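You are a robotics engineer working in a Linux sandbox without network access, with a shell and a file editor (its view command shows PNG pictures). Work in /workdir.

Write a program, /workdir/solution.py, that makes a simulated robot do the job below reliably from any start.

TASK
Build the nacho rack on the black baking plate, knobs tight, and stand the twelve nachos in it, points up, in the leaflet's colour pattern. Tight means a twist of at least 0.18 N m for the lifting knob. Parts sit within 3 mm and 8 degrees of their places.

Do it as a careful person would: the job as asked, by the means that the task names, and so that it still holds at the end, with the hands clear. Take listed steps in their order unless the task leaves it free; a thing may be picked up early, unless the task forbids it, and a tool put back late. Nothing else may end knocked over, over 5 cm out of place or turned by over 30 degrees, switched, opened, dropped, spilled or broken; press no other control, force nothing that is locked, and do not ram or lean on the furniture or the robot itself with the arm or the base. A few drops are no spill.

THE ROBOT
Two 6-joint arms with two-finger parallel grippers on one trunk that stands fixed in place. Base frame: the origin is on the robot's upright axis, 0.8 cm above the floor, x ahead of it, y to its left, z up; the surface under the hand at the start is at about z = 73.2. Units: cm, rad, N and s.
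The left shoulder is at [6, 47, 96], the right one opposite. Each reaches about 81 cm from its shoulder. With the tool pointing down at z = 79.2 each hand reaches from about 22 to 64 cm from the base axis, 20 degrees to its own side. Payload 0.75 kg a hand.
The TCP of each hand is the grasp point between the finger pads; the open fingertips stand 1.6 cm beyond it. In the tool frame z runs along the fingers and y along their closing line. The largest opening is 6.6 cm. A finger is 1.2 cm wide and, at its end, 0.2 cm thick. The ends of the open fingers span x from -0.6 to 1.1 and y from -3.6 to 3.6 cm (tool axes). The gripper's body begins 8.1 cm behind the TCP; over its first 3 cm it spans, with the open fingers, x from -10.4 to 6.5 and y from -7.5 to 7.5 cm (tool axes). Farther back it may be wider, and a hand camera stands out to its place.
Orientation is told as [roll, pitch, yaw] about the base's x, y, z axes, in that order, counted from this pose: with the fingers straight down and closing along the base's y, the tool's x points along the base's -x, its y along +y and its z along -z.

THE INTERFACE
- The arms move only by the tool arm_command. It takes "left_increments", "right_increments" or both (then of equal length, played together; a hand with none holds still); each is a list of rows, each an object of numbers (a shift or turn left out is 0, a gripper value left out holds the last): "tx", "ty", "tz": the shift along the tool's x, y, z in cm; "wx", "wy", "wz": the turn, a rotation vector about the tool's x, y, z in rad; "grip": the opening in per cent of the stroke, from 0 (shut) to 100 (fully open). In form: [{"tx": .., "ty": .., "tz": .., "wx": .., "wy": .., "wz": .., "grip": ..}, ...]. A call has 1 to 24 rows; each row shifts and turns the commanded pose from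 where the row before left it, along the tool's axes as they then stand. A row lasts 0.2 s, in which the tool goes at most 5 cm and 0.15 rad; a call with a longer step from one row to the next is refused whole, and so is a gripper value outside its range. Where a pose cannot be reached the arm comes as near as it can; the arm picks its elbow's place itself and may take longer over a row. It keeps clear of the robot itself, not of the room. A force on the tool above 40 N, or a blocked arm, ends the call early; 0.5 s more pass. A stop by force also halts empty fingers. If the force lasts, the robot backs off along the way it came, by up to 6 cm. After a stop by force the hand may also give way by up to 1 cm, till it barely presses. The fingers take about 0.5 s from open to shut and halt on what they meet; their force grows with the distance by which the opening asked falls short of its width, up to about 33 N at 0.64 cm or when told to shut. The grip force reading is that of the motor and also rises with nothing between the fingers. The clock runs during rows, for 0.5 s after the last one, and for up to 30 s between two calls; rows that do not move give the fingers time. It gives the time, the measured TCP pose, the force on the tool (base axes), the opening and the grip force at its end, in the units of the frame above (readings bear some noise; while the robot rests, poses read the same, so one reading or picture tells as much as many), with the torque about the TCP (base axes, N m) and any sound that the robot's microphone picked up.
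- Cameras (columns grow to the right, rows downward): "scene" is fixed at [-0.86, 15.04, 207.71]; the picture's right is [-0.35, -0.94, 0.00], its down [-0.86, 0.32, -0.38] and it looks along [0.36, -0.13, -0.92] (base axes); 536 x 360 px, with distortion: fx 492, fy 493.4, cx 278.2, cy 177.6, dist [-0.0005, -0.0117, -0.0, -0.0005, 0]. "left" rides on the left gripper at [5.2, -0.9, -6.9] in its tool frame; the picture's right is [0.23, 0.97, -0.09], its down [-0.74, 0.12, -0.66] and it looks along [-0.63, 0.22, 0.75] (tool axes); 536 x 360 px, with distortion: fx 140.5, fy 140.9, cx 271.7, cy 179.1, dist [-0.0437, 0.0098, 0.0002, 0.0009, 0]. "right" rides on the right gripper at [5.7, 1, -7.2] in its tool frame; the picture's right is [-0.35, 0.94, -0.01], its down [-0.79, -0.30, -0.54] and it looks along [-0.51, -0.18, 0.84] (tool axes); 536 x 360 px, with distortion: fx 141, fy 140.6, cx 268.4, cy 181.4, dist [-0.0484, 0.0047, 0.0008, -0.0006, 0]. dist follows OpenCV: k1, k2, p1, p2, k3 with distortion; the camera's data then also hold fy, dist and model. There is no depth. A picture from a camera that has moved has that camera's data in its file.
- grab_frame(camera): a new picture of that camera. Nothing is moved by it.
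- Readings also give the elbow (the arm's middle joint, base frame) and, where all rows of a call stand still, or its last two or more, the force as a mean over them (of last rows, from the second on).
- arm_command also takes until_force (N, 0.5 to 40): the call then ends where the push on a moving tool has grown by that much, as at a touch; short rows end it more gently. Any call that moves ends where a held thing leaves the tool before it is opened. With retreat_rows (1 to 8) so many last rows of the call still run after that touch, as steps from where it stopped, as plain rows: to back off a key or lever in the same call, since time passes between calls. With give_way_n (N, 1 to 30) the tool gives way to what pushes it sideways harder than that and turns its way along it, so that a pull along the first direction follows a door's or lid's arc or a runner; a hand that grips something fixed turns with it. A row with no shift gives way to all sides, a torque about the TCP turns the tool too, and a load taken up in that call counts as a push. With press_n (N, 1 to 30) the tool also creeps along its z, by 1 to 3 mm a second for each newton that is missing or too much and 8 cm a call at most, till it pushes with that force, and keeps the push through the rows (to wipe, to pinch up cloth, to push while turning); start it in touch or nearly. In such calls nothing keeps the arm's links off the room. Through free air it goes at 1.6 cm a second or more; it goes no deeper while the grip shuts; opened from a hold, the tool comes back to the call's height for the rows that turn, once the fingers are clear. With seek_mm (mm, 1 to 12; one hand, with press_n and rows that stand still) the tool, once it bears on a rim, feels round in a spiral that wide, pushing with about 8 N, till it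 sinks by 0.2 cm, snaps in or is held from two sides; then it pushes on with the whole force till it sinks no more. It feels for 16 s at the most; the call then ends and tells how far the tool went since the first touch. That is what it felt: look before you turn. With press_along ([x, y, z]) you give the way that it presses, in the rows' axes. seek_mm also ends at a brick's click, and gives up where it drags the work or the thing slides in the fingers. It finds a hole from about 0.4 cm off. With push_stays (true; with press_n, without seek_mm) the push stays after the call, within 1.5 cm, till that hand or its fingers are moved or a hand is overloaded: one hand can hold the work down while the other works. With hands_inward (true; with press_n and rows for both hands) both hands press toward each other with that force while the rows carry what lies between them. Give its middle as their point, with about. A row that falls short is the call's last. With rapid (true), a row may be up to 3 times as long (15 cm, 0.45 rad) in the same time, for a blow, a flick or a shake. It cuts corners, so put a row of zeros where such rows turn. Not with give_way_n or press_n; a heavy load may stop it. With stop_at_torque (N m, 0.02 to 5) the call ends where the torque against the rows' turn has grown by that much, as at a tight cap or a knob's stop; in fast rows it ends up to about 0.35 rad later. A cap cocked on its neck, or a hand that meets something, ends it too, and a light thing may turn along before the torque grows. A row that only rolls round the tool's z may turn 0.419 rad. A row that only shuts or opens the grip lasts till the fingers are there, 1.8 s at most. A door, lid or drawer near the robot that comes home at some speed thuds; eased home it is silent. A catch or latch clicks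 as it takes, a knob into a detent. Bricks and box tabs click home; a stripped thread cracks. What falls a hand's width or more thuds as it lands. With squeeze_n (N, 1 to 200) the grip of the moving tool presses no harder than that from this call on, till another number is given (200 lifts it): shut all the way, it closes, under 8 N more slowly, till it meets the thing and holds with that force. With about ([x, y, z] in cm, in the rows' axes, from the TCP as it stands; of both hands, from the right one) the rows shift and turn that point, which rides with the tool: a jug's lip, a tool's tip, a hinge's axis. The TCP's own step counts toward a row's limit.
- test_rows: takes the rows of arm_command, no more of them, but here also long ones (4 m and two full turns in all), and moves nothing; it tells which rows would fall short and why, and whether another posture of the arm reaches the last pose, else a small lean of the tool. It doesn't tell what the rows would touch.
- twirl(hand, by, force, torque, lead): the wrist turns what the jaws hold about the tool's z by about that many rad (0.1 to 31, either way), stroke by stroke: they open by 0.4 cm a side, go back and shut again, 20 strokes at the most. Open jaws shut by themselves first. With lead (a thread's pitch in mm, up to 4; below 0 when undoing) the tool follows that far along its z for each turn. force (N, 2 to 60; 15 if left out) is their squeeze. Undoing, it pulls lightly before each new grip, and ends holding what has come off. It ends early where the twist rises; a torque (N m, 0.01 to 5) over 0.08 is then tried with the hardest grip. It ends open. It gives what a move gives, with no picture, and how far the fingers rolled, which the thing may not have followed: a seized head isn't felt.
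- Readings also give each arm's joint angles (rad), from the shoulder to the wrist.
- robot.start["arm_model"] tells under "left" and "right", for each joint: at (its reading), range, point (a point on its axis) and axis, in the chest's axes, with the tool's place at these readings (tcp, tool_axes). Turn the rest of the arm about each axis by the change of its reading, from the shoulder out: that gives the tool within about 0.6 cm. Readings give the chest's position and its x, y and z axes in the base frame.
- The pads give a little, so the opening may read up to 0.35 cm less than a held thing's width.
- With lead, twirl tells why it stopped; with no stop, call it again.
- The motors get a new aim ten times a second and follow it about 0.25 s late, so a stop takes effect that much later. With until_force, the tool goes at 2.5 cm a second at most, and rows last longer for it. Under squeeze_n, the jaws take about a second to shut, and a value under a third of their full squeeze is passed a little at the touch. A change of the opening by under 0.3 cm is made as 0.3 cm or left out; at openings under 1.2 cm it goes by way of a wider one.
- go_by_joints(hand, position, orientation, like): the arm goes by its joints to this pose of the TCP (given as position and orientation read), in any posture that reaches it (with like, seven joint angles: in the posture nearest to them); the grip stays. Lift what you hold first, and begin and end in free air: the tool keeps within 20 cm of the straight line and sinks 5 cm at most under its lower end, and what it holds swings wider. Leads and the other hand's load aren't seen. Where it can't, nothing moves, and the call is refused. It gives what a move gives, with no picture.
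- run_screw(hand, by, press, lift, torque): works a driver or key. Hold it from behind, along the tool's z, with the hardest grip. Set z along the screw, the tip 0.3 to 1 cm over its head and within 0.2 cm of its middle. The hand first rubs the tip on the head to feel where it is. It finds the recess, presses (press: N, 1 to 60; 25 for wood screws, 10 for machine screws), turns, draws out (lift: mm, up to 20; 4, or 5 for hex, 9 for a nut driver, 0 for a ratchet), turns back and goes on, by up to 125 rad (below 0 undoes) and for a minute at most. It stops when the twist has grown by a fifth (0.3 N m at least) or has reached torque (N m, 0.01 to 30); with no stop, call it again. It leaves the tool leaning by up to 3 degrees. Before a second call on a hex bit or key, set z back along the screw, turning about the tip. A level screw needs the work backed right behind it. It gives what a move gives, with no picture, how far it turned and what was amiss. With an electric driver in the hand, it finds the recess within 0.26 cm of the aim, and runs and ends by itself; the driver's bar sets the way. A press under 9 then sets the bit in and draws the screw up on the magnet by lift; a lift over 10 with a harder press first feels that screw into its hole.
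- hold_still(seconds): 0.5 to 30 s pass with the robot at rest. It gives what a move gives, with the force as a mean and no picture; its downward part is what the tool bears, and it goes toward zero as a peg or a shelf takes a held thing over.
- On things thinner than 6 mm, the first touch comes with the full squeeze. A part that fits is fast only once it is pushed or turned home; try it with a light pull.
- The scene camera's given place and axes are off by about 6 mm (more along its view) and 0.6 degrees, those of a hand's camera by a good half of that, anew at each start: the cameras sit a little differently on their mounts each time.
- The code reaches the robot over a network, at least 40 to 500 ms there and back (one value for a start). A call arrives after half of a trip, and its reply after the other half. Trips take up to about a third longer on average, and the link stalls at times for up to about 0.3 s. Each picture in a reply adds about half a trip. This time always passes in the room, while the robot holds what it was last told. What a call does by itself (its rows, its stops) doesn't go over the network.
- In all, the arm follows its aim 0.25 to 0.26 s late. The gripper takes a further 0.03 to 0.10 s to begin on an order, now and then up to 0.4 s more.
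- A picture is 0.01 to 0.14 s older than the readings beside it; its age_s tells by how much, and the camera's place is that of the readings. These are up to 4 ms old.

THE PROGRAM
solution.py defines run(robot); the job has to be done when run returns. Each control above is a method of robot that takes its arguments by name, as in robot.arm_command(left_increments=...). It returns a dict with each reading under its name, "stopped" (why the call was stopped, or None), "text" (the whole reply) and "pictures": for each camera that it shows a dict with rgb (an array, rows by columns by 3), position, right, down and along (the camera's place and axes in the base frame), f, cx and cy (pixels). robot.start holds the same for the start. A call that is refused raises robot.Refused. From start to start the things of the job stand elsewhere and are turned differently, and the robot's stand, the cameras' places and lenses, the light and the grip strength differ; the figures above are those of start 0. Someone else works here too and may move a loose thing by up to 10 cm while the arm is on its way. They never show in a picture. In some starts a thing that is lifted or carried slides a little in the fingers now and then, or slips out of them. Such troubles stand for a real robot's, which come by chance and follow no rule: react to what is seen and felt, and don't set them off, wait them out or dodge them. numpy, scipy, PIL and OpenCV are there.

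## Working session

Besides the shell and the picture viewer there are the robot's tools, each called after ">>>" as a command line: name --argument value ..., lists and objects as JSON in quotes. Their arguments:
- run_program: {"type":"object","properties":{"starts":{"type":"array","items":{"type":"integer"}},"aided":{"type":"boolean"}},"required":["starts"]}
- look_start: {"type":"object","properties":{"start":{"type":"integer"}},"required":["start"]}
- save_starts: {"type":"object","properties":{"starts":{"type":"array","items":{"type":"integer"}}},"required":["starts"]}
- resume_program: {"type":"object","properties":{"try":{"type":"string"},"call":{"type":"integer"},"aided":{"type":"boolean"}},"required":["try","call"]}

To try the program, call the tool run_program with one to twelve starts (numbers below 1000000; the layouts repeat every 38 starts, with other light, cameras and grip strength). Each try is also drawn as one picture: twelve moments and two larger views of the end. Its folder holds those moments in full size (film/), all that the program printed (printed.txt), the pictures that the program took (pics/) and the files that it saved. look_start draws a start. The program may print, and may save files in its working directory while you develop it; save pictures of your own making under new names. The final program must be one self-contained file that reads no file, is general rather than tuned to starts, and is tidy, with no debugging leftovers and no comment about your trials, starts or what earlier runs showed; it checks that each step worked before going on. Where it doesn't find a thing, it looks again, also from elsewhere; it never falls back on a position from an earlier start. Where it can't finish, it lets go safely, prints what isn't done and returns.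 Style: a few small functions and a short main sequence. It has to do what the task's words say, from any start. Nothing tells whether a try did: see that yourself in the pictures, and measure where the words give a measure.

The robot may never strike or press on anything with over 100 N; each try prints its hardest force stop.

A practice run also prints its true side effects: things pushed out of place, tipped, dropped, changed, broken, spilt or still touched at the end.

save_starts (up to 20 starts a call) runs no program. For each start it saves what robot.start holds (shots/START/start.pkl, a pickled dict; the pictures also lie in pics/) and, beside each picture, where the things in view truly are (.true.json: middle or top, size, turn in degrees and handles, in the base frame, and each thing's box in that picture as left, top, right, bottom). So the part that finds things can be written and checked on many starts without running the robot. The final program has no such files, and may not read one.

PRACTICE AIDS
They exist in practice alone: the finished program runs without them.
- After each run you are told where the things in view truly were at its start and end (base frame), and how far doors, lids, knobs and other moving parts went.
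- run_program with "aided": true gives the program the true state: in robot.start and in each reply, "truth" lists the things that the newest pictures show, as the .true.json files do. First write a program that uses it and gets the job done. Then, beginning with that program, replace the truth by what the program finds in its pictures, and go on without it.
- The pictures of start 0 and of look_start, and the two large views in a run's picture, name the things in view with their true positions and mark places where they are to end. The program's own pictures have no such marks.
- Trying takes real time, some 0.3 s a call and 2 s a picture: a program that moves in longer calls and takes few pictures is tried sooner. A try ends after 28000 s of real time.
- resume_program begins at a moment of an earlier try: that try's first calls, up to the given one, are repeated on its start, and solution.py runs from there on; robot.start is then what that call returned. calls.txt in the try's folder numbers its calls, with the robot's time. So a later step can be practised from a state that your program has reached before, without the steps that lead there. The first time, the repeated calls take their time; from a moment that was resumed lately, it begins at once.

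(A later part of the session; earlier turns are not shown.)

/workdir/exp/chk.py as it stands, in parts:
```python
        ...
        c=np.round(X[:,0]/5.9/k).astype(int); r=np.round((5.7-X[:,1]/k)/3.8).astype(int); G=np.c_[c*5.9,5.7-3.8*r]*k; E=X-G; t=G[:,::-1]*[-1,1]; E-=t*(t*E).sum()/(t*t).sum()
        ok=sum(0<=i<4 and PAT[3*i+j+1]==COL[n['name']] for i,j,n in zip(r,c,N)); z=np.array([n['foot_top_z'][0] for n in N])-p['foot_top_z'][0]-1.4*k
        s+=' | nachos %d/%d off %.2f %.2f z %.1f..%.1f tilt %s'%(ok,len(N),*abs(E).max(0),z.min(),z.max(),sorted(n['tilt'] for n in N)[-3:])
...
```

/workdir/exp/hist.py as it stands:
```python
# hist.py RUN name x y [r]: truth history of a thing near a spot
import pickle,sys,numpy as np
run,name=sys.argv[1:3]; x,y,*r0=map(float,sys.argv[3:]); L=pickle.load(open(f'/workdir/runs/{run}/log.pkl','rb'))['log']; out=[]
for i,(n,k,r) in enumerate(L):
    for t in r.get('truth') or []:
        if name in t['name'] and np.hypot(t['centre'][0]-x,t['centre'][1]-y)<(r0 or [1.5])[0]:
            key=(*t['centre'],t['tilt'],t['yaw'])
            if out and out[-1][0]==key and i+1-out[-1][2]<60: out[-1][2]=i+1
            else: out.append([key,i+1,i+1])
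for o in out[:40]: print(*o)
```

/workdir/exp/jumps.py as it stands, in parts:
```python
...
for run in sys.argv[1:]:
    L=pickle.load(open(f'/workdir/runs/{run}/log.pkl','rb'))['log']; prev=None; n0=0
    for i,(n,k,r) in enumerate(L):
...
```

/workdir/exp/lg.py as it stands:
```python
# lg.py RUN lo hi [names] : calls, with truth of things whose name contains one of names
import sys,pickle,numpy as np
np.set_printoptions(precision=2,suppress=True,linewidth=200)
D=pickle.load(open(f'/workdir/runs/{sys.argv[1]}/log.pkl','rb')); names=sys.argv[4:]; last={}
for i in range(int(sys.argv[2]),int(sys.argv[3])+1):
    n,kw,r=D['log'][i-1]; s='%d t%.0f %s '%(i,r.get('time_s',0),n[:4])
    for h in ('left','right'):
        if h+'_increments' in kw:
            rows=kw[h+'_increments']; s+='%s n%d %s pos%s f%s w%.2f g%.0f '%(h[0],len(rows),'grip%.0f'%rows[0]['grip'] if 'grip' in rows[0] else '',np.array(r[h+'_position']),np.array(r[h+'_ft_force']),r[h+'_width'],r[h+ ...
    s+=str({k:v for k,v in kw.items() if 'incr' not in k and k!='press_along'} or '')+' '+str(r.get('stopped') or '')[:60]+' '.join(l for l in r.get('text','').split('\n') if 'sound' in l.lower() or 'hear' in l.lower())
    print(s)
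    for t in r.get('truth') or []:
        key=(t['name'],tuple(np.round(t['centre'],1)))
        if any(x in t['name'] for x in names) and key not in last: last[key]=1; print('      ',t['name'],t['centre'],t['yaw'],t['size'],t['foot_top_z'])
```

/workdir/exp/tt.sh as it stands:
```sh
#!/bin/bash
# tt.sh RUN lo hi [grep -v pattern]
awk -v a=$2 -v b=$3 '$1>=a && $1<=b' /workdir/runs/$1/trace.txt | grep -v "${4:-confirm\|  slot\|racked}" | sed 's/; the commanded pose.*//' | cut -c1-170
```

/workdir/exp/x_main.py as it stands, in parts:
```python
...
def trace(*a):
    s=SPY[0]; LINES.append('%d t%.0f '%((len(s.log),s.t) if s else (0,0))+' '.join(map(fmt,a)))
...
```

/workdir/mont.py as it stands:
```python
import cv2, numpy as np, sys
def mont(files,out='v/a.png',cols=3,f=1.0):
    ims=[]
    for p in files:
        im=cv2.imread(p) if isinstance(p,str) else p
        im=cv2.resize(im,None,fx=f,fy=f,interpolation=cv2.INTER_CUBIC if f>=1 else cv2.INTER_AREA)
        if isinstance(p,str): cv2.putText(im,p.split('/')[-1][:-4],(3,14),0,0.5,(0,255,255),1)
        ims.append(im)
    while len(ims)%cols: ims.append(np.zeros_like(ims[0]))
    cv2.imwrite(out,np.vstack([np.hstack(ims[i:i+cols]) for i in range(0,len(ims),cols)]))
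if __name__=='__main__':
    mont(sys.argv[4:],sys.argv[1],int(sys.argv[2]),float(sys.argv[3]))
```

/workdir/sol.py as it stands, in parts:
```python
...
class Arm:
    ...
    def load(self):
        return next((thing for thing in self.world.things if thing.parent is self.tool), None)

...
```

```bash
cd /workdir && cat exp/rp.py | head -40; python exp/lg.py 036_start15 492 493 bar plate; exp/tt.sh 036_start15 1 360 | grep "left \|see"| grep -B2 "left [0-9]" | grep -v CARRY | head -40
```

```text
# deterministic replay of a logged run with the solution that made it (or SOL=file); overlays at given log indices (1-based as in trace)
import sys,os,pickle,importlib.util,numpy as np,cv2,time
sys.path[:0]=['/workdir','/workdir/exp']
from ov import draw,drawm
from mont import mont
class End(BaseException): pass
def dec(r):
    r=dict(r)
    if r.get('pictures'): r['pictures']={k:dict(p,rgb=cv2.imdecode(p['rgb'],1)) for k,p in r['pictures'].items()}
    return r
def load(run,sol=None):
    sp=importlib.util.spec_from_file_location('S',sol or os.environ.get('SOL') or f'runs/{run}/solution.py'); S=importlib.util.module_from_spec(sp); sp.loader.exec_module(S)
    return S,pickle.load(open(f'runs/{run}/log.pkl','rb'))
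class Robot:
    class Refused(Exception): pass
    def __init__(s,D,end): s.start=D['start']; s.L=D['log']; s.log=[]; s.end=min(end,len(s.L)); s.t=0
    def __getattr__(s,name):
        def f(**kw):
            i=len(s.log)
            if i>=s.end: raise End
            if s.L[i][0]!=name or kw.get('camera')!=s.L[i][1].get('camera'): print('diverged at',i,name,s.L[i][0]); raise End
            s.log.append(0); s.t=s.L[i][2].get('time_s',s.t); return dec(s.L[i][2])
        return f
def replay(S,D,end,hook):
    R=S.SPY[0]=Robot(D,end); look=S.World.look
    def lk(W,arm,*a,**k):
        v=look(W,arm,*a,**k); hook(len(R.log),W,v); return v
    S.World.look=lk
    try: S.job(R)
    except End: pass
    except S.Trouble as e: print('Trouble',e)
if __name__=='__main__':
    run=sys.argv[1]; idx=list(map(int,sys.argv[2:])); S,D=load(run); ims=[]; f=float(os.environ.get('F',1.5))
    idx=[next((j+1 for j in range(i-1,len(D['log'])) if D['log'][j][0]=='grab_frame'),0) for i in idx]
    def lab(im,i): cv2.putText(im,str(i),(3,18),0,.6,(0,255,255),2); ims.append(im)
    def hook(i,W,v):
        if i in idx: lab(drawm(S,v,f),i)
    if os.environ.get('RAW'):
        for i in idx: lab(cv2.resize(list(dec(D['log'][i-1][2])['pictures'].values())[0]['rgb'][...,::-1],None,fx=f,fy=f,interpolation=cv2.INTER_CUBIC),i)
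    else: replay(S,D,max(idx),hook)
492 t660 arm_ r n7  pos[ 44.94 -11.04  82.5 ] f[ 0.  -0.2 -3.5] w3.51 g0  
       baking plate [43.6, -0.9, 76.5] -83.0 [24.5, 16.6, 4.6] [74.2, 78.8]
       clamp bar [42.3, 9.5, 77.1] 97.0 [1.9, 14.5, 0.9] [76.7, 77.5]
       clamp bar [45.0, -11.4, 77.1] -83.0 [1.9, 14.5, 0.9] [76.7, 77.5]
493 t0 grab {'camera': 'right'} 
--
54 t95   see rail (112 0.77 0.97 2.35)
73 t117   see rail (116 0.79 0.97 9.98)
73 t117 left 0.25 [-0.06 -0.26 0.00 0.00 0.00 0.01]
--
80 t128   see rail (123 0.84 1.00 2.36)
101 t154   see rail (126 0.86 0.92 9.42)
101 t154 left 0.15 [-0.14 -0.03 0.00 -0.00 -0.00 -179.88]
--
108 t165   see rail (112 0.77 0.99 2.30)
128 t190   see rail (114 0.78 0.94 9.00)
128 t190 left 0.20 [0.12 -0.07 0.00 0.00 0.00 0.50]
--
158 t230   see plate (97 0.75 1.00 15.71)
160 t232   see plate (93 0.72 0.99 1.91)
--
192 t274   see rail (121 0.83 1.00 1.53)
192 t274   see plate (74 0.58 0.99 5.34)
192 t274 left 0.06 [0.04 0.03 0.03 -0.03 -0.05 -0.07]
--
223 t320   see rail (146 1.00 0.98 1.42)
223 t320   see plate (122 0.45 0.91 4.61)
223 t320 left 0.07 [0.03 -0.02 -0.00 0.03 -0.03 -0.23]
--
254 t361   see rail (138 0.97 0.93 1.60)
254 t361   see plate (167 0.40 0.85 4.69)
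254 t361 left 0.06 [0.04 -0.03 0.01 0.05 0.03 -0.06]
--
281 t400   see rail (121 0.83 1.00 1.49)
281 t400   see plate (179 0.32 0.92 4.79)
281 t400 left 0.10 [-0.03 0.08 0.04 -0.08 -0.14 -0.09]
--
316 t445   see bar (74 0.90 0.81 1.33)
316 t445   see plate (201 0.28 0.81 4.70)
316 t445 left 0.08 [-0.00 -0.04 0.07 0.03 -0.05 0.14]
--
351 t489   see bar (75 0.91 0.76 6.04)
351 t489   see plate (281 0.35 0.87 3.95)
351 t489 left 0.34 [0.06 0.06 0.25 -2.52 0.39 0.13]
```

```bash
cd /workdir && cat src/c_vision.py
```

```text
# ---------------------------------------------------------------- pictures

def camera_pose(picture):
    pose = shift(*picture["position"])
    u, _, v = np.linalg.svd(np.stack([picture["right"], picture["down"], picture["along"]], 1))
    pose[:3, :3] = u @ v
    return pose


class View:
    """A picture of a hand's camera, with the stance of its arm and the matches made in it."""

    def __init__(self, arm, picture):
        self.arm, self.picture, self.matches = arm, picture, {}
        self.rgb = cv2.GaussianBlur(np.float32(picture["rgb"]), (0, 0), 0.6)
        self.size = np.array(self.rgb.shape[1::-1])
        self.pose = camera_pose(picture)
        self.stance = self.pose @ inv(arm.mount), arm.width

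    def enter(self):
        """Puts the arm as it stood for this picture."""
        self.arm.stand(*self.stance)
        self.pose = self.arm.camera.pose

    def project(self, points):
        """Pixels of points in the camera's frame; those outside the lens' field go far off."""
        lens = self.picture
        k1, k2, p1, p2, k3 = lens["dist"]
        depth = np.maximum(points[..., 2], 1e-3)
        x, y = points[..., 0] / depth, points[..., 1] / depth
        r = x * x + y * y
        gain = 1 + r * (k1 + r * (k2 + r * k3))
        u = lens["f"] * (x * gain + 2 * p1 * x * y + p2 * (r + 2 * x * x)) + lens["cx"]
        v = lens["fy"] * (y * gain + p1 * (r + 2 * y * y) + 2 * p2 * x * y) + lens["cy"]
        sound = (r < 6) & (1 + r * (3 * k1 + r * (5 * k2 + 7 * r * k3)) > 0.3)
        return np.where(sound[..., None], np.stack([u, v], -1), -1000.0)

    def pixels(self, points):
        return self.project(apply(inv(self.pose), points))

    def cover(self, nodes, above=0):
        """A mask of the pixels that the nodes' bodies cover, as far as they are above a height."""
        mask = np.zeros(self.size[::-1], np.uint8)
        for node in nodes:
            for skin in node.shape.skins:
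                points = apply(node.pose, skin * node.size)
                pixels = self.pixels(points[points[:, 2] > above])
                pixels = np.int32(pixels[pixels[:, 0] > -1000] + 0.5)
                if len(pixels):
                    cv2.fillConvexPoly(mask, cv2.convexHull(pixels), 1)
        return cv2.dilate(mask, np.ones((3, 3)))

    def shows(self, pixels, cover):
        u, v = np.moveaxis(np.int32(pixels + 0.5).clip(0, self.size - 1), -1, 0)
        return self.within(pixels) & (cover[v, u] == 0)

    def within(self, pixels, border=3):
        return ((pixels >= border) & (pixels < self.size - 1 - border)).all(-1)

    def sample(self, pixels):
        colours = cv2.remap(self.rgb, np.float32(pixels), None, cv2.INTER_LINEAR, borderMode=cv2.BORDER_REPLICATE)
        return colours * self.arm.gain

    def hues(self, pixels):
        red, green, blue = np.moveaxis(np.log(self.sample(pixels) + 0.03), -1, 0)
        return red - green, blue - green, np.maximum(np.maximum(red, green), blue)


def likeness(hues, colour, lenience=1):
    return 1 / (1 + sum(((value - mean) / (width * lenience)) ** 2 for value, mean, width in zip(hues, *colour)) ** 3)


def crossed(planes, eye, points):
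    """Which of the lines from the eye to the points pass through a convex body."""
    start = planes[:, :3] @ eye + planes[:, 3]
    rate = (points - eye) @ planes[:, :3].T
    at = -start / np.where(abs(rate) < 1e-9, 1e-9, rate)
    enter = np.where(rate <= -1e-9, at, 0).max(1)
    leave = np.where(rate > -1e-9, at, 1).min(1)
    return np.maximum(enter, 0) < np.minimum(leave, 1)


class Match:
    """Fits a shape's edges to a view, near a pose and within that pose's covariance.

    The result is a step in the shape's own axes, followed by a change of scale.
    """
    ACROSS = np.arange(-3.5, 3.6, 0.5)
    STIFF = np.diag((1, 1, 1, 1e6, 1e6, 1e6, 1e6))

    def __init__(self, view, node, covariance, hidden):
        self.view, self.edges, self.start, self.scale, self.hidden = view, node.edges, node.pose, node.size, hidden
        self.step, self.bloom, self.quality, self.count, self.doubt = np.zeros(7), 0.0, 0.0, 0, 0.0
        self.covariance, self.shape, self.lenience = covariance + 1e-10 * np.eye(7), node.shape, 2.1 if node.held else 1.5
        self.prior = inv(self.covariance)
        if self.choose_edges():
            self.search(1.0)
            self.search(0.25)
        for width in (1.2, 0.7, 0.45):
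            if (width < 1 or self.choose_edges()) and self.count:
                self.refine(width)

    @property
    def pose(self):
        return self.start @ frame(self.step[:6])

    @property
    def sound(self):
        """The wider the search was, the more it takes to trust its result."""
        quality, share = (np.interp(self.doubt, (1, 8), bounds) for bounds in ((0.45, 0.75), (0.1, 0.4)))
        return self.quality > quality and (self.share > share or self.count > 60)

    def evidence(self, covariance):
        """The log likelihood of the edges found, had the pose this covariance."""
        widened = np.eye(7) + self.information @ covariance
        return (self.pull @ covariance @ np.linalg.solve(widened, self.pull) - np.linalg.slogdet(widened)[1]) / 2

    def choose_edges(self):
        rows = self.edges
        sight = (inv(self.pose) @ self.view.pose)[:3, 3] - rows[:, :3] * self.scale
        unlit = is_rim(rows) & (rows[:, 12] > 0.5) & (rows[:, 6:9] @ self.start[2, :3] < 0.7)
        self.rows = rows[((sight * rows[:, 6:9]).sum(1) > 0) & ((sight * rows[:, 9:12]).sum(1) < 0) & ~unlit]
        pixels, _, _, room = self.lay_out()
        inside = self.view.within(pixels)
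        self.rows = self.rows[inside & (room > 1.2)]
        self.rows = self.rows[~self.hidden(apply(self.pose, self.rows[:, :3] * self.scale))]
        self.share = len(self.rows) / max(1, (~inside | (room > 1.2)).sum())
        self.count = len(self.rows) if len(self.rows) >= 8 else 0
        return self.count

    def lay_out(self):
        """The edges' pixels, their outward normals, how a step moves them and their room in pixels."""
        rows, size, project = self.rows, self.scale + self.step[6], self.view.project
        seen = inv(self.view.pose) @ self.pose
        points = apply(seen, rows[:, :3] * size)
        pixels = project(points)
        rate = (project(points[:, None] + 1e-3 * seen[:3, :3].T) - pixels[:, None]) * 1e3
        along = np.einsum("nij,ni->nj", rate, np.cross(rows[:, 6:9], rows[:, 3:6]))
        normal = along[:, ::-1] * (-1, 1) / (norm(along, axis=1)[:, None] + 1e-9)
        slope = np.einsum("nij,nj->ni", rate, normal)
        moves = np.c_[slope, np.cross(rows[:, :3] * size, slope), (rows[:, :3] * slope).sum(1)]
        room = rows[:, 12] * np.where(is_rim(rows), abs((slope * rows[:, 3:6]).sum(1)), norm(slope, axis=1))
        return pixels, normal, moves, room

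    def drops(self, pixels, normal, across):
        """How much the shape's colour falls off at distances across each edge."""
        line = pixels[:, None] + across[:, None] * normal[:, None]
        side = (normal[:, ::-1] * (-1, 1))[:, None]
        colours, tints = sum(self.view.sample(line + k * side) for k in (-1, 0, 1)) / 3, self.rows[:, None, 13:]
        level = (colours * tints).sum(2)
        if self.shape not in NACHOS:
            return -np.gradient(level, across, axis=1)
        unlike = norm(colours - (0.3 + 0.7 * level[..., None] / (tints[0] ** 2).sum()) * tints, axis=2)
        inside = likeness(self.view.hues(line - 1.2 * normal[:, None]), COLOURS[self.shape], self.lenience)
        woodier = colours @ (0.7, -1.6, 1.25) * (self.shape is YELLOW)
        return inside * np.maximum(1.6 * np.gradient(unlike, across, axis=1), np.gradient(woodier, across, axis=1))

    def search(self, share):
        """Looks through a wide uncertainty with ever narrower clouds of trial steps."""
        pixels, normal, moves, _ = self.lay_out()
        cloud = self.covariance * share ** 2
        doubt = np.percentile(np.sqrt(((moves @ cloud) * moves).sum(1)), 90)
        self.doubt = max(self.doubt, doubt)
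        if doubt < 0.8:
            return
        span = int(min(3 * doubt + 4, 70))
        score = np.tanh(self.drops(pixels, normal, np.arange(-span, span + 1.0)) / 0.1).clip(0) ** 2
        chance, mean, weight = np.random.default_rng(0), np.zeros(7), self.worth(moves)
        starts = np.arange(len(score)) * score.shape[1]
        for blur in np.geomspace(max(doubt / 4, 1.0), 0.8, 4 if doubt < 3 else 9):
            soft = cv2.GaussianBlur(score, (2 * int(3 * blur) + 1, 1), blur).ravel() * np.sqrt(blur)
            steps = mean + chance.standard_normal((500, 7)) @ np.linalg.cholesky(cloud).T
            at = np.int32(steps @ moves.T + span + 0.5).clip(0, 2 * span)
            whole = steps + self.step
            worth = 60 * soft[starts + at] @ weight - 0.5 * ((whole @ self.prior) * whole).sum(1)
            best = steps[np.argsort(-worth)[:40]]
            mean, cloud = best[:10].mean(0), 0.8 * np.cov(best.T) + 0.2 * cloud
        self.step += mean

    def worth(self, moves):
        """Weights that favour the few edges which alone fix a direction, such as a rail's ends."""
        leverage = ((moves @ inv(moves.T @ moves + self.STIFF)) * moves).sum(1) ** 0.6
        return leverage / leverage.sum()

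    def refine(self, width):
        pixels, normal, moves, _ = self.lay_out()
        drop = self.drops(pixels, normal, self.ACROSS)
        before, here, after = drop[:, :-2], drop[:, 1:-1], drop[:, 2:]
        peaks = here * (here >= before) * (here > after) * np.exp(-0.5 * (self.ACROSS[1:-1] / (2.5 * width)) ** 2)
        at = np.arange(len(drop)), peaks.argmax(1)
        bend = np.maximum(2 * here[at] - before[at] - after[at], 1e-6)
        offset = self.ACROSS[1:-1][at[1]] + 0.25 * (after[at] - before[at]) / bend
        clear = ((here[at] * (peaks[at] > 0) - 0.025) / 0.035).clip(0, 1)
        aim = offset + moves @ self.step
        for _ in range(3):
            weight = clear / (1 + ((aim - moves @ self.step - self.bloom) / width) ** 2) ** 2
            weight = weight / (0.3 ** 2 * (1 + weight.sum() / 40))
            common = weight / (weight.sum() + 1 / 0.25 ** 2)
            lever = (moves - common @ moves).T * weight
            self.information, self.pull = lever @ moves, lever @ aim
            self.step = np.linalg.solve(self.information + self.prior, self.pull)
            self.bloom = np.clip(common @ (aim - moves @ self.step), -0.5, 0.7)
        self.fits = clear * (abs(aim - moves @ self.step - self.bloom) < 0.8)
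        self.quality = self.fits @ self.worth(moves)
```

```bash
cd /workdir && F=2 python exp/rp.py 036_start15 316 351 && python - <<'E'
import cv2
im=cv2.imread('/workdir/v/a.png'); print(im.shape)
E
```

```text
(500, 2100, 3)
```

View /workdir/v/a.png

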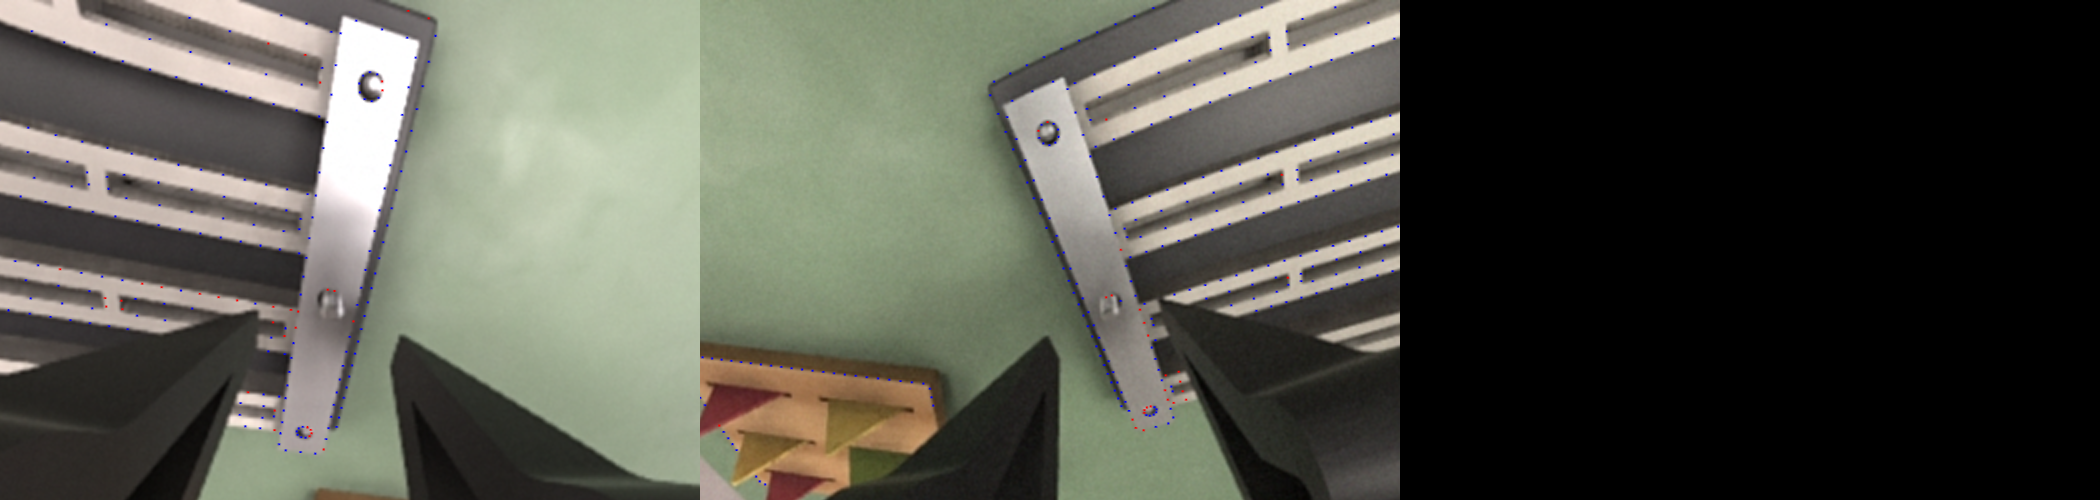

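```bash
cd /workdir && grep "CARRY\|TROUBLE\|SLIDE\|FOUND\|STRAY\|shown\|STRAI" runs/036_start20/trace.txt | awk '$1>740' | cut -c1-150; python exp/hist.py 036_start20 beetroot 40.1 -0.4 2.5 | tail -22
```

```text
762 t981 CARRY red nacho [60.86 30.49 74.87] to [41.30 -1.25 75.77] left 0.41 [0.09 0.00 3.35] [0.17 0.00 -0.98]
827 t1066 TROUBLE the red nacho does not go into its place
833 t1078 shown 0.94 0.73 [0.49 0.04 -0.35 0.39 -10.39 -0.37]
878 t1144 FOUND (1 2 4 2 2 4 4 4) 1.00 1
878 t1144 CARRY red nacho [34.00 36.51 93.21] to [48.49 5.15 75.75] left 0.28 [0.26 -0.03 2.86] [0.06 0.01 -1.00]
890 t1162 TROUBLE left hand out of reach, approached as far as the arm can
896 t1173 shown 0.36 0.81 [-1.37 0.08 -0.45 0.69 12.65 -0.57]
897 t1177 CARRY red nacho [36.57 8.16 87.30] to [30.00 4.00 74.34] left 0.53 [0.33 -0.12 2.16] [-0.45 -0.02 -0.89]
949 t1252 FOUND (1 2 4 2 2 3 4 4) 1.00 2
960 t1278 STRAY red nacho ([31.46 8.97 76.54] [0.00 0.00 1.00])
960 t1278 CARRY red nacho [29.94 4.00 74.35] to [47.13 6.11 75.75] left 0.24 [-0.00 0.00 3.23] [0.00 0.00 -1.00]
987 t1311 CARRY red nacho [31.46 8.99 74.40] to [40.32 -0.72 75.75] left 0.33 [-0.09 0.00 3.35] [-0.17 0.00 -0.98]
1014 t1338 CARRY green nacho [54.08 -27.89 74.84] to [39.58 5.15 75.75] right 0.80 [-0.09 0.00 3.42] [0.34 0.00 -0.94]
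1043 t1373 CARRY yellow nacho [57.44 24.17 74.84] to [41.11 -6.61 75.75] left 0.84 [0.09 -0.00 3.42] [-0.34 0.00 -0.94]
1073 t1407 CARRY green nacho [50.12 -27.24 74.84] to [36.57 -1.31 75.75] right 0.21 [-0.00 0.00 3.23] [0.00 0.00 -1.00]
1102 t1440 CARRY yellow nacho [50.18 27.42 74.84] to [35.78 4.59 75.75] left 0.27 [0.00 -0.00 3.23] [-0.00 0.00 -1.00]
1139 t1479 CARRY red nacho [53.77 25.85 74.84] to [37.30 -7.07 75.74] left 0.82 [0.09 -0.00 3.42] [-0.34 0.00 -0.94]
1168 t1510 STRAIGHTEN green nacho [47.86 0.26 77.96]
1183 t1526 STRAIGHTEN yellow nacho [48.64 -5.67 77.96]
1200 t1546 SLIDE [55.28 29.12 74.34] [63.10 25.13 74.37] 1.47 0.25 [0.00 1.00 -0.00 -0.00 0.97 -0.00 -0.26 -0.38 -0.26 0.00 -0.97 3.39]
1263 t1636 FOUND (1 2 4 2 2 4 4 4) 1.01 0
(40.9, -1.2, 78.6, 89, 93.0) 803 803
(40.9, -1.2, 78.5, 89, 93.0) 804 804
(41.0, -1.2, 78.5, 89, 92.0) 805 805
(41.0, -1.0, 78.1, 89, 94.0) 806 807
(41.1, -1.2, 80.8, 89, 93.0) 808 809
(41.0, -1.2, 80.0, 89, 93.0) 810 810
(40.9, -1.0, 79.3, 89, 93.0) 811 812
(41.0, -1.1, 78.8, 89, 93.0) 813 813
(41.0, -1.1, 78.6, 89, 93.0) 814 814
(41.1, -1.4, 78.6, 89, 93.0) 815 816
(41.0, -1.4, 78.6, 89, 93.0) 817 817
(41.0, -1.2, 78.5, 89, 93.0) 818 820
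(41.1, -1.4, 78.5, 90, 94.0) 821 821
(40.9, -1.0, 78.3, 88, 93.0) 822 823
(41.0, -1.1, 78.4, 88, 93.0) 824 824
(40.9, -1.2, 78.3, 87, 93.0) 825 825
(41.0, -1.3, 78.3, 87, 93.0) 826 826
(41.1, -1.2, 80.6, 89, 93.0) 827 828
(41.1, -1.0, 86.3, 88, 93.0) 829 829
(40.0, 0.0, 79.7, 90, -83.0) 1000 1001
(39.9, 0.2, 78.9, 91, -84.0) 1002 1002
(40.0, 0.1, 78.6, 90, -83.0) 1003 1003
```

```bash
cd /workdir && exp/tt.sh 036_start20 762 828 | cut -c1-120 | head -90
```

```text
762 t981   see red nacho None
762 t981   see plate (401 0.40 0.86 3.71)
762 t981 left 0.00 [0.00 -0.00 -0.00 0.00 0.00 0.00]
762 t981 CARRY red nacho [60.86 30.49 74.87] to [41.30 -1.25 75.77] left 0.41 [0.09 0.00 3.35] [0.17 0.00 -0.98]
766 t991   see red nacho None
766 t991   see board (58 0.64 0.97 2.08)
766 t991 close 3.99 0.44 [0.15 0.37 -0.00 -0.26 0.19 1.05] [0.30 -1.30 1.70]
767 t992 close 3.13 0.14 [-0.01 0.13 -0.00 -0.92 0.19 0.47] [-2.40 0.50 1.60]
769 t993   see red nacho None
769 t993   see board (42 0.47 1.00 1.69)
769 t993 close 1.49 0.16 [0.02 -0.15 0.01 -2.06 -0.12 0.05] [-3.40 1.20 1.60]
770 t994 close 1.00 0.17 [0.06 -0.16 0.01 -2.38 -0.18 0.02] [-7.50 2.50 0.50]
771 t995 close 0.68 0.16 [0.08 -0.13 0.01 -2.38 -0.35 -0.21] [-7.30 2.60 1.50]
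772 t996 close 0.30 0.15 [0.01 0.15 -0.00 -1.30 -0.44 -0.04] [1.80 -0.40 0.80]
773 t997 close 0.17 0.08 [-0.05 0.06 -0.00 -1.49 -0.20 -0.37] [-6.90 1.30 1.40]
774 t998 close 0.14 0.08 [-0.05 0.04 -0.00 -1.60 -0.20 -0.39] [-2.80 1.60 1.40]
775 t999 close 0.13 0.08 [-0.05 0.04 -0.00 -1.60 -0.20 -0.39] [-2.10 1.10 1.00]
776 t1000 close -0.00 0.13 [-0.13 -0.00 0.00 -1.82 -0.04 -0.27] [-4.00 1.20 1.80]
777 t1001 grip 0.12 [-0.01 -0.00 -0.21 0.00 -0.02 -0.00]
781 t1009   see red nacho (34 0.44 0.98 1.58)
781 t1009   see plate (311 0.32 0.77 23.46)
781 t1009 close 1.86 0.30 [0.14 -0.24 0.00 -0.47 -1.09 0.71] [1.30 -0.80 1.20]
782 t1010 close 0.99 0.22 [0.17 0.11 0.00 0.53 -1.23 0.50] [-4.30 5.70 1.40]
784 t1011   see red nacho (35 0.45 1.00 0.45)
784 t1011   see plate (285 0.29 0.70 2.76)
784 t1011 close 0.82 0.12 [-0.10 -0.05 0.00 0.42 2.54 -0.20] [0.60 -0.60 1.60]
785 t1012 close 0.43 0.12 [0.04 -0.11 -0.00 0.35 2.22 -0.17] [-0.40 -1.50 2.30]
786 t1013 close -0.13 0.25 [0.25 -0.04 -0.01 0.47 1.64 -0.10] [-5.20 7.10 0.70]
788 t1015   see red nacho (36 0.47 0.86 0.48)
788 t1015   see plate (313 0.32 0.76 21.62)
788 t1015 close 1.80 0.12 [-0.11 0.01 0.00 -0.28 0.11 0.40] [-0.30 -0.50 2.00]
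789 t1016 close 1.33 0.14 [-0.10 0.08 0.00 -0.14 0.17 0.33] [0.20 -1.10 2.00]
791 t1017   see red nacho (35 0.45 0.81 2.66)
791 t1017   see plate (284 0.29 0.74 3.10)
791 t1017 close 0.60 0.44 [0.33 0.29 0.05 2.03 -7.42 -0.14] [-5.00 6.40 0.80]
792 t1018 close 0.41 0.38 [0.03 0.36 0.02 2.16 -6.58 0.39] [0.80 -0.60 1.50]
793 t1019 close -0.10 0.37 [0.27 0.25 0.04 2.97 -6.49 0.09] [-3.10 4.50 1.30]
795 t1022   see red nacho (33 0.43 0.91 2.61)
795 t1022   see plate (321 0.33 0.77 2.51)
795 t1022 close 2.19 0.21 [0.07 -0.14 0.01 -1.79 -2.39 -1.42] [0.20 0.00 2.20]
796 t1023 close 1.28 0.11 [0.02 -0.08 0.00 -1.48 -2.28 -0.78] [1.20 -0.50 1.80]
798 t1024   see red nacho (33 0.43 0.82 0.50)
798 t1024   see plate (260 0.27 0.86 2.53)
798 t1024 close 0.91 0.08 [0.03 0.04 -0.00 -1.00 -1.14 -0.89] [-0.80 0.70 2.50]
799 t1025 close 0.49 0.08 [0.06 -0.03 0.00 -0.43 -0.75 -0.74] [-0.40 0.20 1.60]
800 t1026 close 0.15 0.09 [0.04 -0.05 0.00 -0.43 -0.75 -0.75] [-1.80 1.50 2.00]
801 t1026 close 0.16 0.07 [-0.07 -0.02 -0.00 -0.55 -0.43 -0.16] [0.10 -1.20 2.80]
802 t1027 close 0.15 0.07 [-0.07 -0.02 -0.00 -0.55 -0.43 -0.16] [1.00 -1.00 3.50]
803 t1028 close -0.13 0.13 [0.03 0.12 -0.00 -0.39 -0.49 -0.12] [-2.40 3.40 1.10]
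803 t1028 lower 0.98 [0.03 0.12 -0.00 -0.39 -0.49 -0.12] [-2.40 3.40 1.10]
804 t1029 lower 0.97 [0.03 0.11 -0.00 -0.16 -0.43 -0.05] [-2.90 3.10 4.70]
805 t1030 lower 0.94 [0.03 0.04 -0.00 -0.27 -0.30 0.14] [-8.20 9.50 9.50]
806 t1035 !! stopped in row 3 (left hand): it sank and bears again, or is held from two sides
806 t1035 seek stopped in row 3 (left hand): it sank and bears again, or is held from two sides
807 t1035   see red nacho (16 0.21 0.88 0.38)
807 t1035   see plate (217 0.23 0.82 2.88)
807 t1035 lower 0.50 [0.10 0.02 -0.00 -0.46 0.47 -0.27] [4.50 -4.10 5.50]
809 t1038   see red nacho (34 0.44 0.95 0.37)
809 t1038   see plate (298 0.30 0.83 2.35)
809 t1038 close 2.05 0.09 [-0.09 -0.02 -0.00 -0.15 -0.26 -0.03] [0.60 -0.10 2.40]
810 t1039 close 1.30 0.12 [-0.07 0.09 0.00 0.22 -0.19 0.12] [1.60 -1.70 2.10]
812 t1040   see red nacho (33 0.43 0.97 2.60)
812 t1040   see plate (258 0.27 0.84 2.59)
812 t1040 close 0.74 0.32 [0.26 0.16 0.01 0.46 -1.36 -0.44] [-4.10 5.40 1.00]
813 t1041 close 0.26 0.26 [0.22 0.13 0.01 0.36 -1.17 0.15] [-3.60 4.50 2.30]
814 t1042 close 0.08 0.15 [0.13 0.08 0.00 0.48 -0.89 -0.12] [-4.20 5.60 2.00]
815 t1043 close 0.06 0.16 [-0.15 0.04 -0.00 0.21 -0.38 -0.21] [-2.20 2.50 2.50]
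816 t1044 close 0.06 0.17 [-0.16 0.04 -0.00 0.21 -0.38 -0.21] [-1.00 0.10 2.00]
817 t1044 close 0.06 0.18 [-0.16 0.05 -0.00 0.09 -0.36 0.22] [-3.50 1.00 1.40]
818 t1046 close -0.07 0.15 [0.11 0.09 0.00 0.36 -1.00 0.13] [-3.40 2.60 0.40]
819 t1046 close -0.06 0.11 [0.07 0.08 0.00 0.36 -0.76 0.24] [-4.90 5.10 2.70]
820 t1047 close -0.07 0.09 [0.05 0.07 0.00 0.36 -0.78 0.01] [-2.60 4.90 2.20]
821 t1048 close -0.10 0.16 [-0.16 0.01 0.00 0.37 0.02 -0.41] [-2.00 1.70 7.00]
821 t1048 lower 1.01 [-0.16 0.01 0.00 0.37 0.02 -0.41] [-2.00 1.70 7.00]
822 t1061 !! stopped in row 3 (left hand): it sank and bears again, or is held from two sides
822 t1061 seek stopped in row 3 (left hand): it sank and bears again, or is held from two sides
823 t1061   see red nacho (17 0.22 0.93 0.34)
823 t1061   see plate (217 0.23 0.78 2.88)
823 t1061 lower 0.72 [0.13 0.12 -0.01 -1.18 2.64 -0.24] [0.00 0.20 3.40]
824 t1062 lower 0.88 [-0.00 0.09 -0.00 -1.08 2.73 -0.12] [-6.30 7.60 1.10]
825 t1063 lower 0.80 [-0.14 0.06 0.01 -1.59 2.72 -0.10] [-5.10 6.20 2.60]
826 t1064 lower 0.77 [-0.17 0.04 0.01 -1.59 2.72 -0.10] [-5.30 6.70 5.60]
827 t1066 TROUBLE the red nacho does not go into its place
```

```bash
cd /workdir && exp/tt.sh 036_start20 987 1014 | cut -c1-120 | grep -v "see plate"; python exp/lg.py 036_start20 996 1013 beetroot | grep -v grab | cut -c1-130 | grep -v "^[0-9].*n1  pos" | head -30
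```

```text
987 t1311   see red nacho None
987 t1311 left 0.00 [0.00 -0.00 -0.00 0.00 0.00 0.00]
987 t1311 CARRY red nacho [31.46 8.99 74.40] to [40.32 -0.72 75.75] left 0.33 [-0.09 0.00 3.35] [-0.17 0.00 -0.98]
990 t1315   see red nacho (77 1.00 0.99 1.10)
990 t1315 close 4.38 0.16 [-0.01 -0.15 0.00 -0.52 0.06 0.20] [0.70 -0.10 1.20]
991 t1316 close 2.82 0.05 [-0.04 -0.03 -0.00 -0.12 -0.30 0.19] [0.80 0.40 2.20]
993 t1317   see red nacho (77 1.00 0.89 1.23)
993 t1317 close 1.28 0.15 [0.03 0.14 0.00 0.63 -0.78 0.15] [0.30 0.60 2.20]
994 t1318 close 0.78 0.26 [0.10 0.24 0.01 1.00 -0.88 0.07] [-0.60 2.20 1.60]
995 t1319 close 0.50 0.08 [-0.06 -0.05 -0.00 0.30 -0.49 0.04] [-0.10 0.00 2.20]
996 t1320 close 0.19 0.11 [-0.08 -0.08 -0.00 0.19 -0.50 0.01] [-0.30 0.40 2.00]
997 t1321 close -0.11 0.13 [0.08 0.10 0.00 0.69 -0.90 0.10] [-1.40 2.70 0.30]
998 t1323 grip 0.14 [0.03 0.00 -0.06 -0.00 -0.67 0.00]
1001 t1327   see red nacho (37 0.48 0.81 1.61)
1001 t1327 close 1.78 0.03 [0.01 -0.01 -0.00 0.97 -0.30 -0.37] [1.50 -1.50 2.50]
1002 t1328 close 0.93 0.24 [0.23 0.06 0.00 1.29 -0.87 -0.24] [-5.00 6.20 0.90]
1004 t1329   see red nacho (37 0.48 0.88 0.42)
1004 t1329 close 0.65 0.05 [0.02 -0.04 -0.00 0.55 -0.79 0.13] [-2.10 2.80 1.90]
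1005 t1330 close 0.28 0.07 [0.03 -0.07 -0.00 0.65 -0.72 0.04] [-3.30 3.80 1.00]
1006 t1331 close 0.09 0.04 [-0.01 -0.03 -0.00 0.59 -0.72 0.02] [-2.40 2.60 2.00]
1006 t1331 lower 1.19 [-0.01 -0.03 -0.00 0.59 -0.72 0.02] [-2.40 2.60 2.00]
1007 t1332 lower 1.09 [-0.11 -0.10 -0.00 0.47 -0.49 0.11] [0.90 0.40 1.90]
1008 t1333 lower 0.81 [-0.08 -0.09 -0.00 0.35 -0.44 -0.04] [0.50 -0.30 2.10]
1009 t1334 lower 0.32 [0.02 0.03 0.00 0.58 -0.61 -0.02] [-4.10 5.30 0.70]
1010 t1334 lower 0.00 [-0.15 -0.04 -0.00 0.46 -0.33 -0.05] [-1.00 1.30 4.10]
1014 t1338   see red nacho None
1014 t1338 left 0.00 [-0.00 0.00 -0.00 0.00 0.00 -0.00]
1014 t1338 CARRY green nacho [54.08 -27.89 74.84] to [39.58 5.15 75.75] right 0.80 [-0.09 0.00 3.42] [0.34 0.00 -0.94]
       beetroot nacho [43.9, -0.4, 77.8] -83.0 [5.1, 4.5, 0.2] [75.6, 80.1]
       beetroot nacho [46.9, 6.3, 77.8] -82.0 [5.1, 4.5, 0.2] [75.6, 80.1]
       beetroot nacho [53.7, 25.9, 77.0] -114.0 [5.1, 4.5, 0.2] [74.8, 79.3]
       beetroot nacho [31.4, 9.7, 75.5] -109.0 [5.1, 4.5, 0.2] [72.2, 78.8]
998 t1323 arm_ l n1 grip0 pos[30.96  8.84 77.4 ] f[-0.9  2.1  2.9] w0.14 g20 {'squeeze_n': 24} 
       beetroot nacho [31.3, 9.7, 75.5] -109.0 [5.1, 4.5, 0.2] [72.2, 78.8]
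999 t1325 arm_ l n6  pos[31.09  8.69 81.64] f[ 0.4 -0.6 -3.5] w0.14 g20  
       beetroot nacho [31.5, 9.6, 79.8] -108.0 [5.1, 4.5, 0.2] [76.4, 83.1]
1000 t1327 arm_ l n10  pos[39.95 -1.04 81.6 ] f[ 1.5 -1.5  2.5] w0.14 g20  
       beetroot nacho [40.0, 0.0, 79.7] -83.0 [5.1, 4.5, 0.2] [76.4, 83.0]
       beetroot nacho [39.9, 0.2, 78.9] -84.0 [5.1, 4.5, 0.2] [75.6, 82.2]
       beetroot nacho [40.0, 0.1, 78.6] -83.0 [5.1, 4.5, 0.2] [75.3, 81.9]
       beetroot nacho [40.1, 0.0, 78.6] -83.0 [5.1, 4.5, 0.2] [75.3, 81.9]
       beetroot nacho [40.1, 0.0, 78.2] -83.0 [5.1, 4.5, 0.2] [74.9, 81.6]
       beetroot nacho [40.1, 0.0, 78.1] -83.0 [5.1, 4.5, 0.2] [74.7, 81.4]
       beetroot nacho [40.2, -0.1, 78.0] -83.0 [5.1, 4.5, 0.2] [74.6, 81.3]
       beetroot nacho [40.1, 0.0, 77.7] -82.0 [5.1, 4.5, 0.2] [74.4, 81.0]
       beetroot nacho [40.0, 0.0, 77.2] -83.0 [5.1, 4.5, 0.2] [73.9, 80.5]
       beetroot nacho [40.1, -0.1, 76.9] -82.0 [5.1, 4.5, 0.2] [73.6, 80.2]
1012 t1336 arm_ l n1 grip33 pos[39.95 -1.21 78.72] f[ 1.9 -1.8  1.4] w2.23 g0  
       beetroot nacho [40.1, -0.1, 76.8] -83.0 [5.1, 4.5, 0.2] [73.5, 80.1]
1013 t1338 arm_ l n7  pos[39.76 -1.12 82.36] f[ 1.  -1.3 -4. ] w2.23 g0  
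```

```bash
cd /workdir && exp/tt.sh 036_start20 878 897 "confirm\|  slot" | cut -c1-130 ; python exp/hist.py 036_start20 beetroot 48 5.5 4 | tail -12;  python exp/hist.py 036_start20 plate 42 0 6 | awk '$7>740 && $7<900' | head -30
```

```text
878 t1144   racked [-0.65 0.08 0.42 1.01 12.89 -1.50]
878 t1144   racked [0.02 0.03 -0.01 3.02 0.04 0.04]
878 t1144   racked [0.23 0.22 -0.17 12.79 -1.00 -2.22]
878 t1144   racked [0.13 0.14 0.06 5.66 -1.93 -0.87]
878 t1144   racked [0.22 0.03 -0.01 3.27 0.36 -0.74]
878 t1144   racked [0.18 0.01 -0.01 3.45 -0.04 0.02]
878 t1144 FOUND (1 2 4 2 2 4 4 4) 1.00 1
878 t1144 PLATE [43.19 -1.15 74.35] [38.69 -1.15 74.35] -86.06 2.30 0.01
878 t1144 CARRY red nacho [34.00 36.51 93.21] to [48.49 5.15 75.75] left 0.28 [0.26 -0.03 2.86] [0.06 0.01 -1.00]
880 t1150   see red nacho (33 0.43 0.95 2.68)
880 t1150   see plate (359 0.37 0.72 2.49)
880 t1150 close 3.46 1.30 [-0.06 -1.26 0.03 -1.41 0.89 -0.82] [7.60 -5.20 14.50]
883 t1154   see red nacho (34 0.44 0.24 0.31)
883 t1154   see plate (321 0.33 0.72 2.27)
883 t1154 close 2.61 0.32 [-0.07 -0.30 0.00 -0.79 0.20 0.21] [-2.50 5.30 19.80]
886 t1157   see red nacho (17 0.22 0.77 2.68)
886 t1157   see plate (320 0.33 0.73 2.30)
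886 t1157 close 2.77 0.67 [-0.64 -0.19 0.16 -0.33 13.52 -0.21] [4.90 0.10 27.80]
889 t1160   see red nacho (33 0.43 1.00 2.96)
889 t1160   see plate (250 0.25 0.46 2.14)
889 t1160 close 2.30 1.45 [0.02 1.42 -0.07 -2.27 17.51 0.69] [2.20 -1.10 26.50]
890 t1162 !! None (left hand out of reach, approached as far as the arm can: row 2 (row 2: joint 2 at its end (1 is at the shoulde
890 t1162 TROUBLE left hand out of reach, approached as far as the arm can
896 t1173 shown 0.36 0.81 [-1.37 0.08 -0.45 0.69 12.65 -0.57]
897 t1177 CARRY red nacho [36.57 8.16 87.30] to [30.00 4.00 74.34] left 0.53 [0.33 -0.12 2.16] [-0.45 -0.02 -0.89]
(48.5, 5.6, 82.5, 89, 94.0) 883 883
(48.3, 5.2, 78.2, 88, -86.0) 884 884
(48.4, 5.9, 82.4, 88, 93.0) 884 884
(48.3, 5.1, 78.2, 89, -86.0) 885 885
(48.3, 5.9, 82.3, 89, 94.0) 885 885
(48.3, 5.1, 78.2, 89, -86.0) 886 886
(48.3, 5.9, 82.3, 89, 94.0) 886 886
(48.3, 5.1, 78.2, 90, -86.0) 887 887
(48.2, 5.8, 82.4, 87, 93.0) 887 887
(47.3, 5.7, 77.9, 109, -86.0) 888 888
(46.5, 6.5, 82.1, 88, 93.0) 888 888
(47.3, 5.7, 77.8, 109, -86.0) 889 889
(42.9, -1.0, 76.4, 0, -86.0) 542 887
(42.6, -0.7, 76.4, 0, -86.0) 888 891
```

```bash
cd /workdir && cat > exp/ins.py <<'E'
# ins.py NNN : statistics of insertions (tries, seeks) ; ins.py RUN call : compact view of one insertion
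import sys,glob,re,pickle,numpy as np,collections
def carries(run):
    out=[]
    for l in open(f'/workdir/runs/{run}/trace.txt'):
        w=l.split()
        if len(w)>2 and w[2]=='CARRY': out.append([l])
        elif out and len(w)>2: out[-1].append(l)
    return out
if len(sys.argv)==2:
    st=collections.defaultdict(collections.Counter)
    for d in sorted(glob.glob(f'/workdir/runs/{sys.argv[1]}_*')):
        run=d.split('/')[-1]
        for c in carries(run):
            kind='nacho' if 'nacho' in c[0] else c[0].split()[3]; k=next((i for i,l in enumerate(c) if ' grip ' in l),0)
            ab=[float(l.split()[3]) for l in c[k:] if l.split()[2] in('close','lower')]; tries=1+sum(b>a+.6 for a,b in zip(ab,ab[1:])); seeks=sum(l.split()[2]=='seek' for l in c)
            bad=any('does not go' in l for l in c); st[kind]['fail' if bad else (min(tries,5),seeks)]+=1
            if bad: print(run,c[0].split()[0],kind)
    for k in st: print(k,sorted(st[k].items(),key=str))
else:
    run=sys.argv[1]; L=pickle.load(open(f'/workdir/runs/{run}/log.pkl','rb'))['log']
    c=next(c for c in carries(run) if c[0].split()[0]==sys.argv[2]); print(c[0][:150].strip()); to=np.array(re.findall(r'to \[(.*?)\]',c[0])[0].split(),float)
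    k=next((i for i,l in enumerate(c) if ' grip ' in l),0); s=''
    for l in c[k:]:
        w=l.split()
        if w[2] in('close','lower') and float(w[3])<(.3 if w[2]=='close' else 9):
            T=L[int(w[0])-1][2].get('truth') or []; p=next((t for t in T if 'plate' in t['name']),None); n=min((t for t in T if c[0].split()[3].replace('red','beet').replace('green','spin').replace('yellow','corn') in t['name']),key=lambda t:np.hypot(*(t['centre'][:2]-to[:2])),default=None)
            e=re.findall(r'\[(.*?)\]',l); e0=e[0].split(); tr=''
            if p and n:
                a=np.radians(p['yaw']); sc=p['size'][0]/23; d=np.subtract(n['centre'],p['centre']); u=d[0]*np.cos(a)+d[1]*np.sin(a); v=-d[0]*np.sin(a)+d[1]*np.cos(a)
                tr='true %.2f %.2f z%.1f h%.1f'%(u-np.round(u/5.9/sc)*5.9*sc,v-(np.floor(v/3.8/sc)+.5)*3.8*sc,n['foot_top_z'][0]-p['foot_top_z'][0]-1.35*sc,n['foot_top_z'][1]-n['foot_top_z'][0])
            print(w[0],w[2],w[3],'e',e0[0],e0[1],'p',e0[4],'fz',e[1].split()[2],tr)
        elif w[2] in('seek','TROUBLE'): print(w[0],w[2],l.split(':')[-1].strip()[:50])
        if w[2]=='TROUBLE': break
E
python exp/ins.py '03[26]'
```

```text
032_start35 859 nacho
036_start12 557 nacho
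036_start16 296 rail
036_start16 527 knob
036_start20 762 nacho
036_start22 1006 nacho
036_start25 595 nacho
036_start25 717 nacho
bar [((2, 0), 43), ((2, 1), 28), ((3, 0), 10), ((3, 1), 3)]
rail [('fail', 1), ((1, 0), 41), ((2, 0), 46), ((2, 1), 29), ((3, 0), 14), ((3, 1), 2), ((4, 1), 3), ((5, 0), 2)]
knob [('fail', 1), ((1, 0), 14), ((2, 0), 16), ((2, 1), 14), ((3, 0), 5), ((3, 1), 1), ((4, 0), 2), ((5, 0), 1)]
nacho [('fail', 6), ((1, 0), 11), ((2, 0), 159), ((2, 1), 27), ((3, 0), 23), ((3, 1), 4), ((4, 0), 4), ((4, 1), 3), ((4, 2), 1), ((5, 0), 2), ((5, 1), 1)]
```

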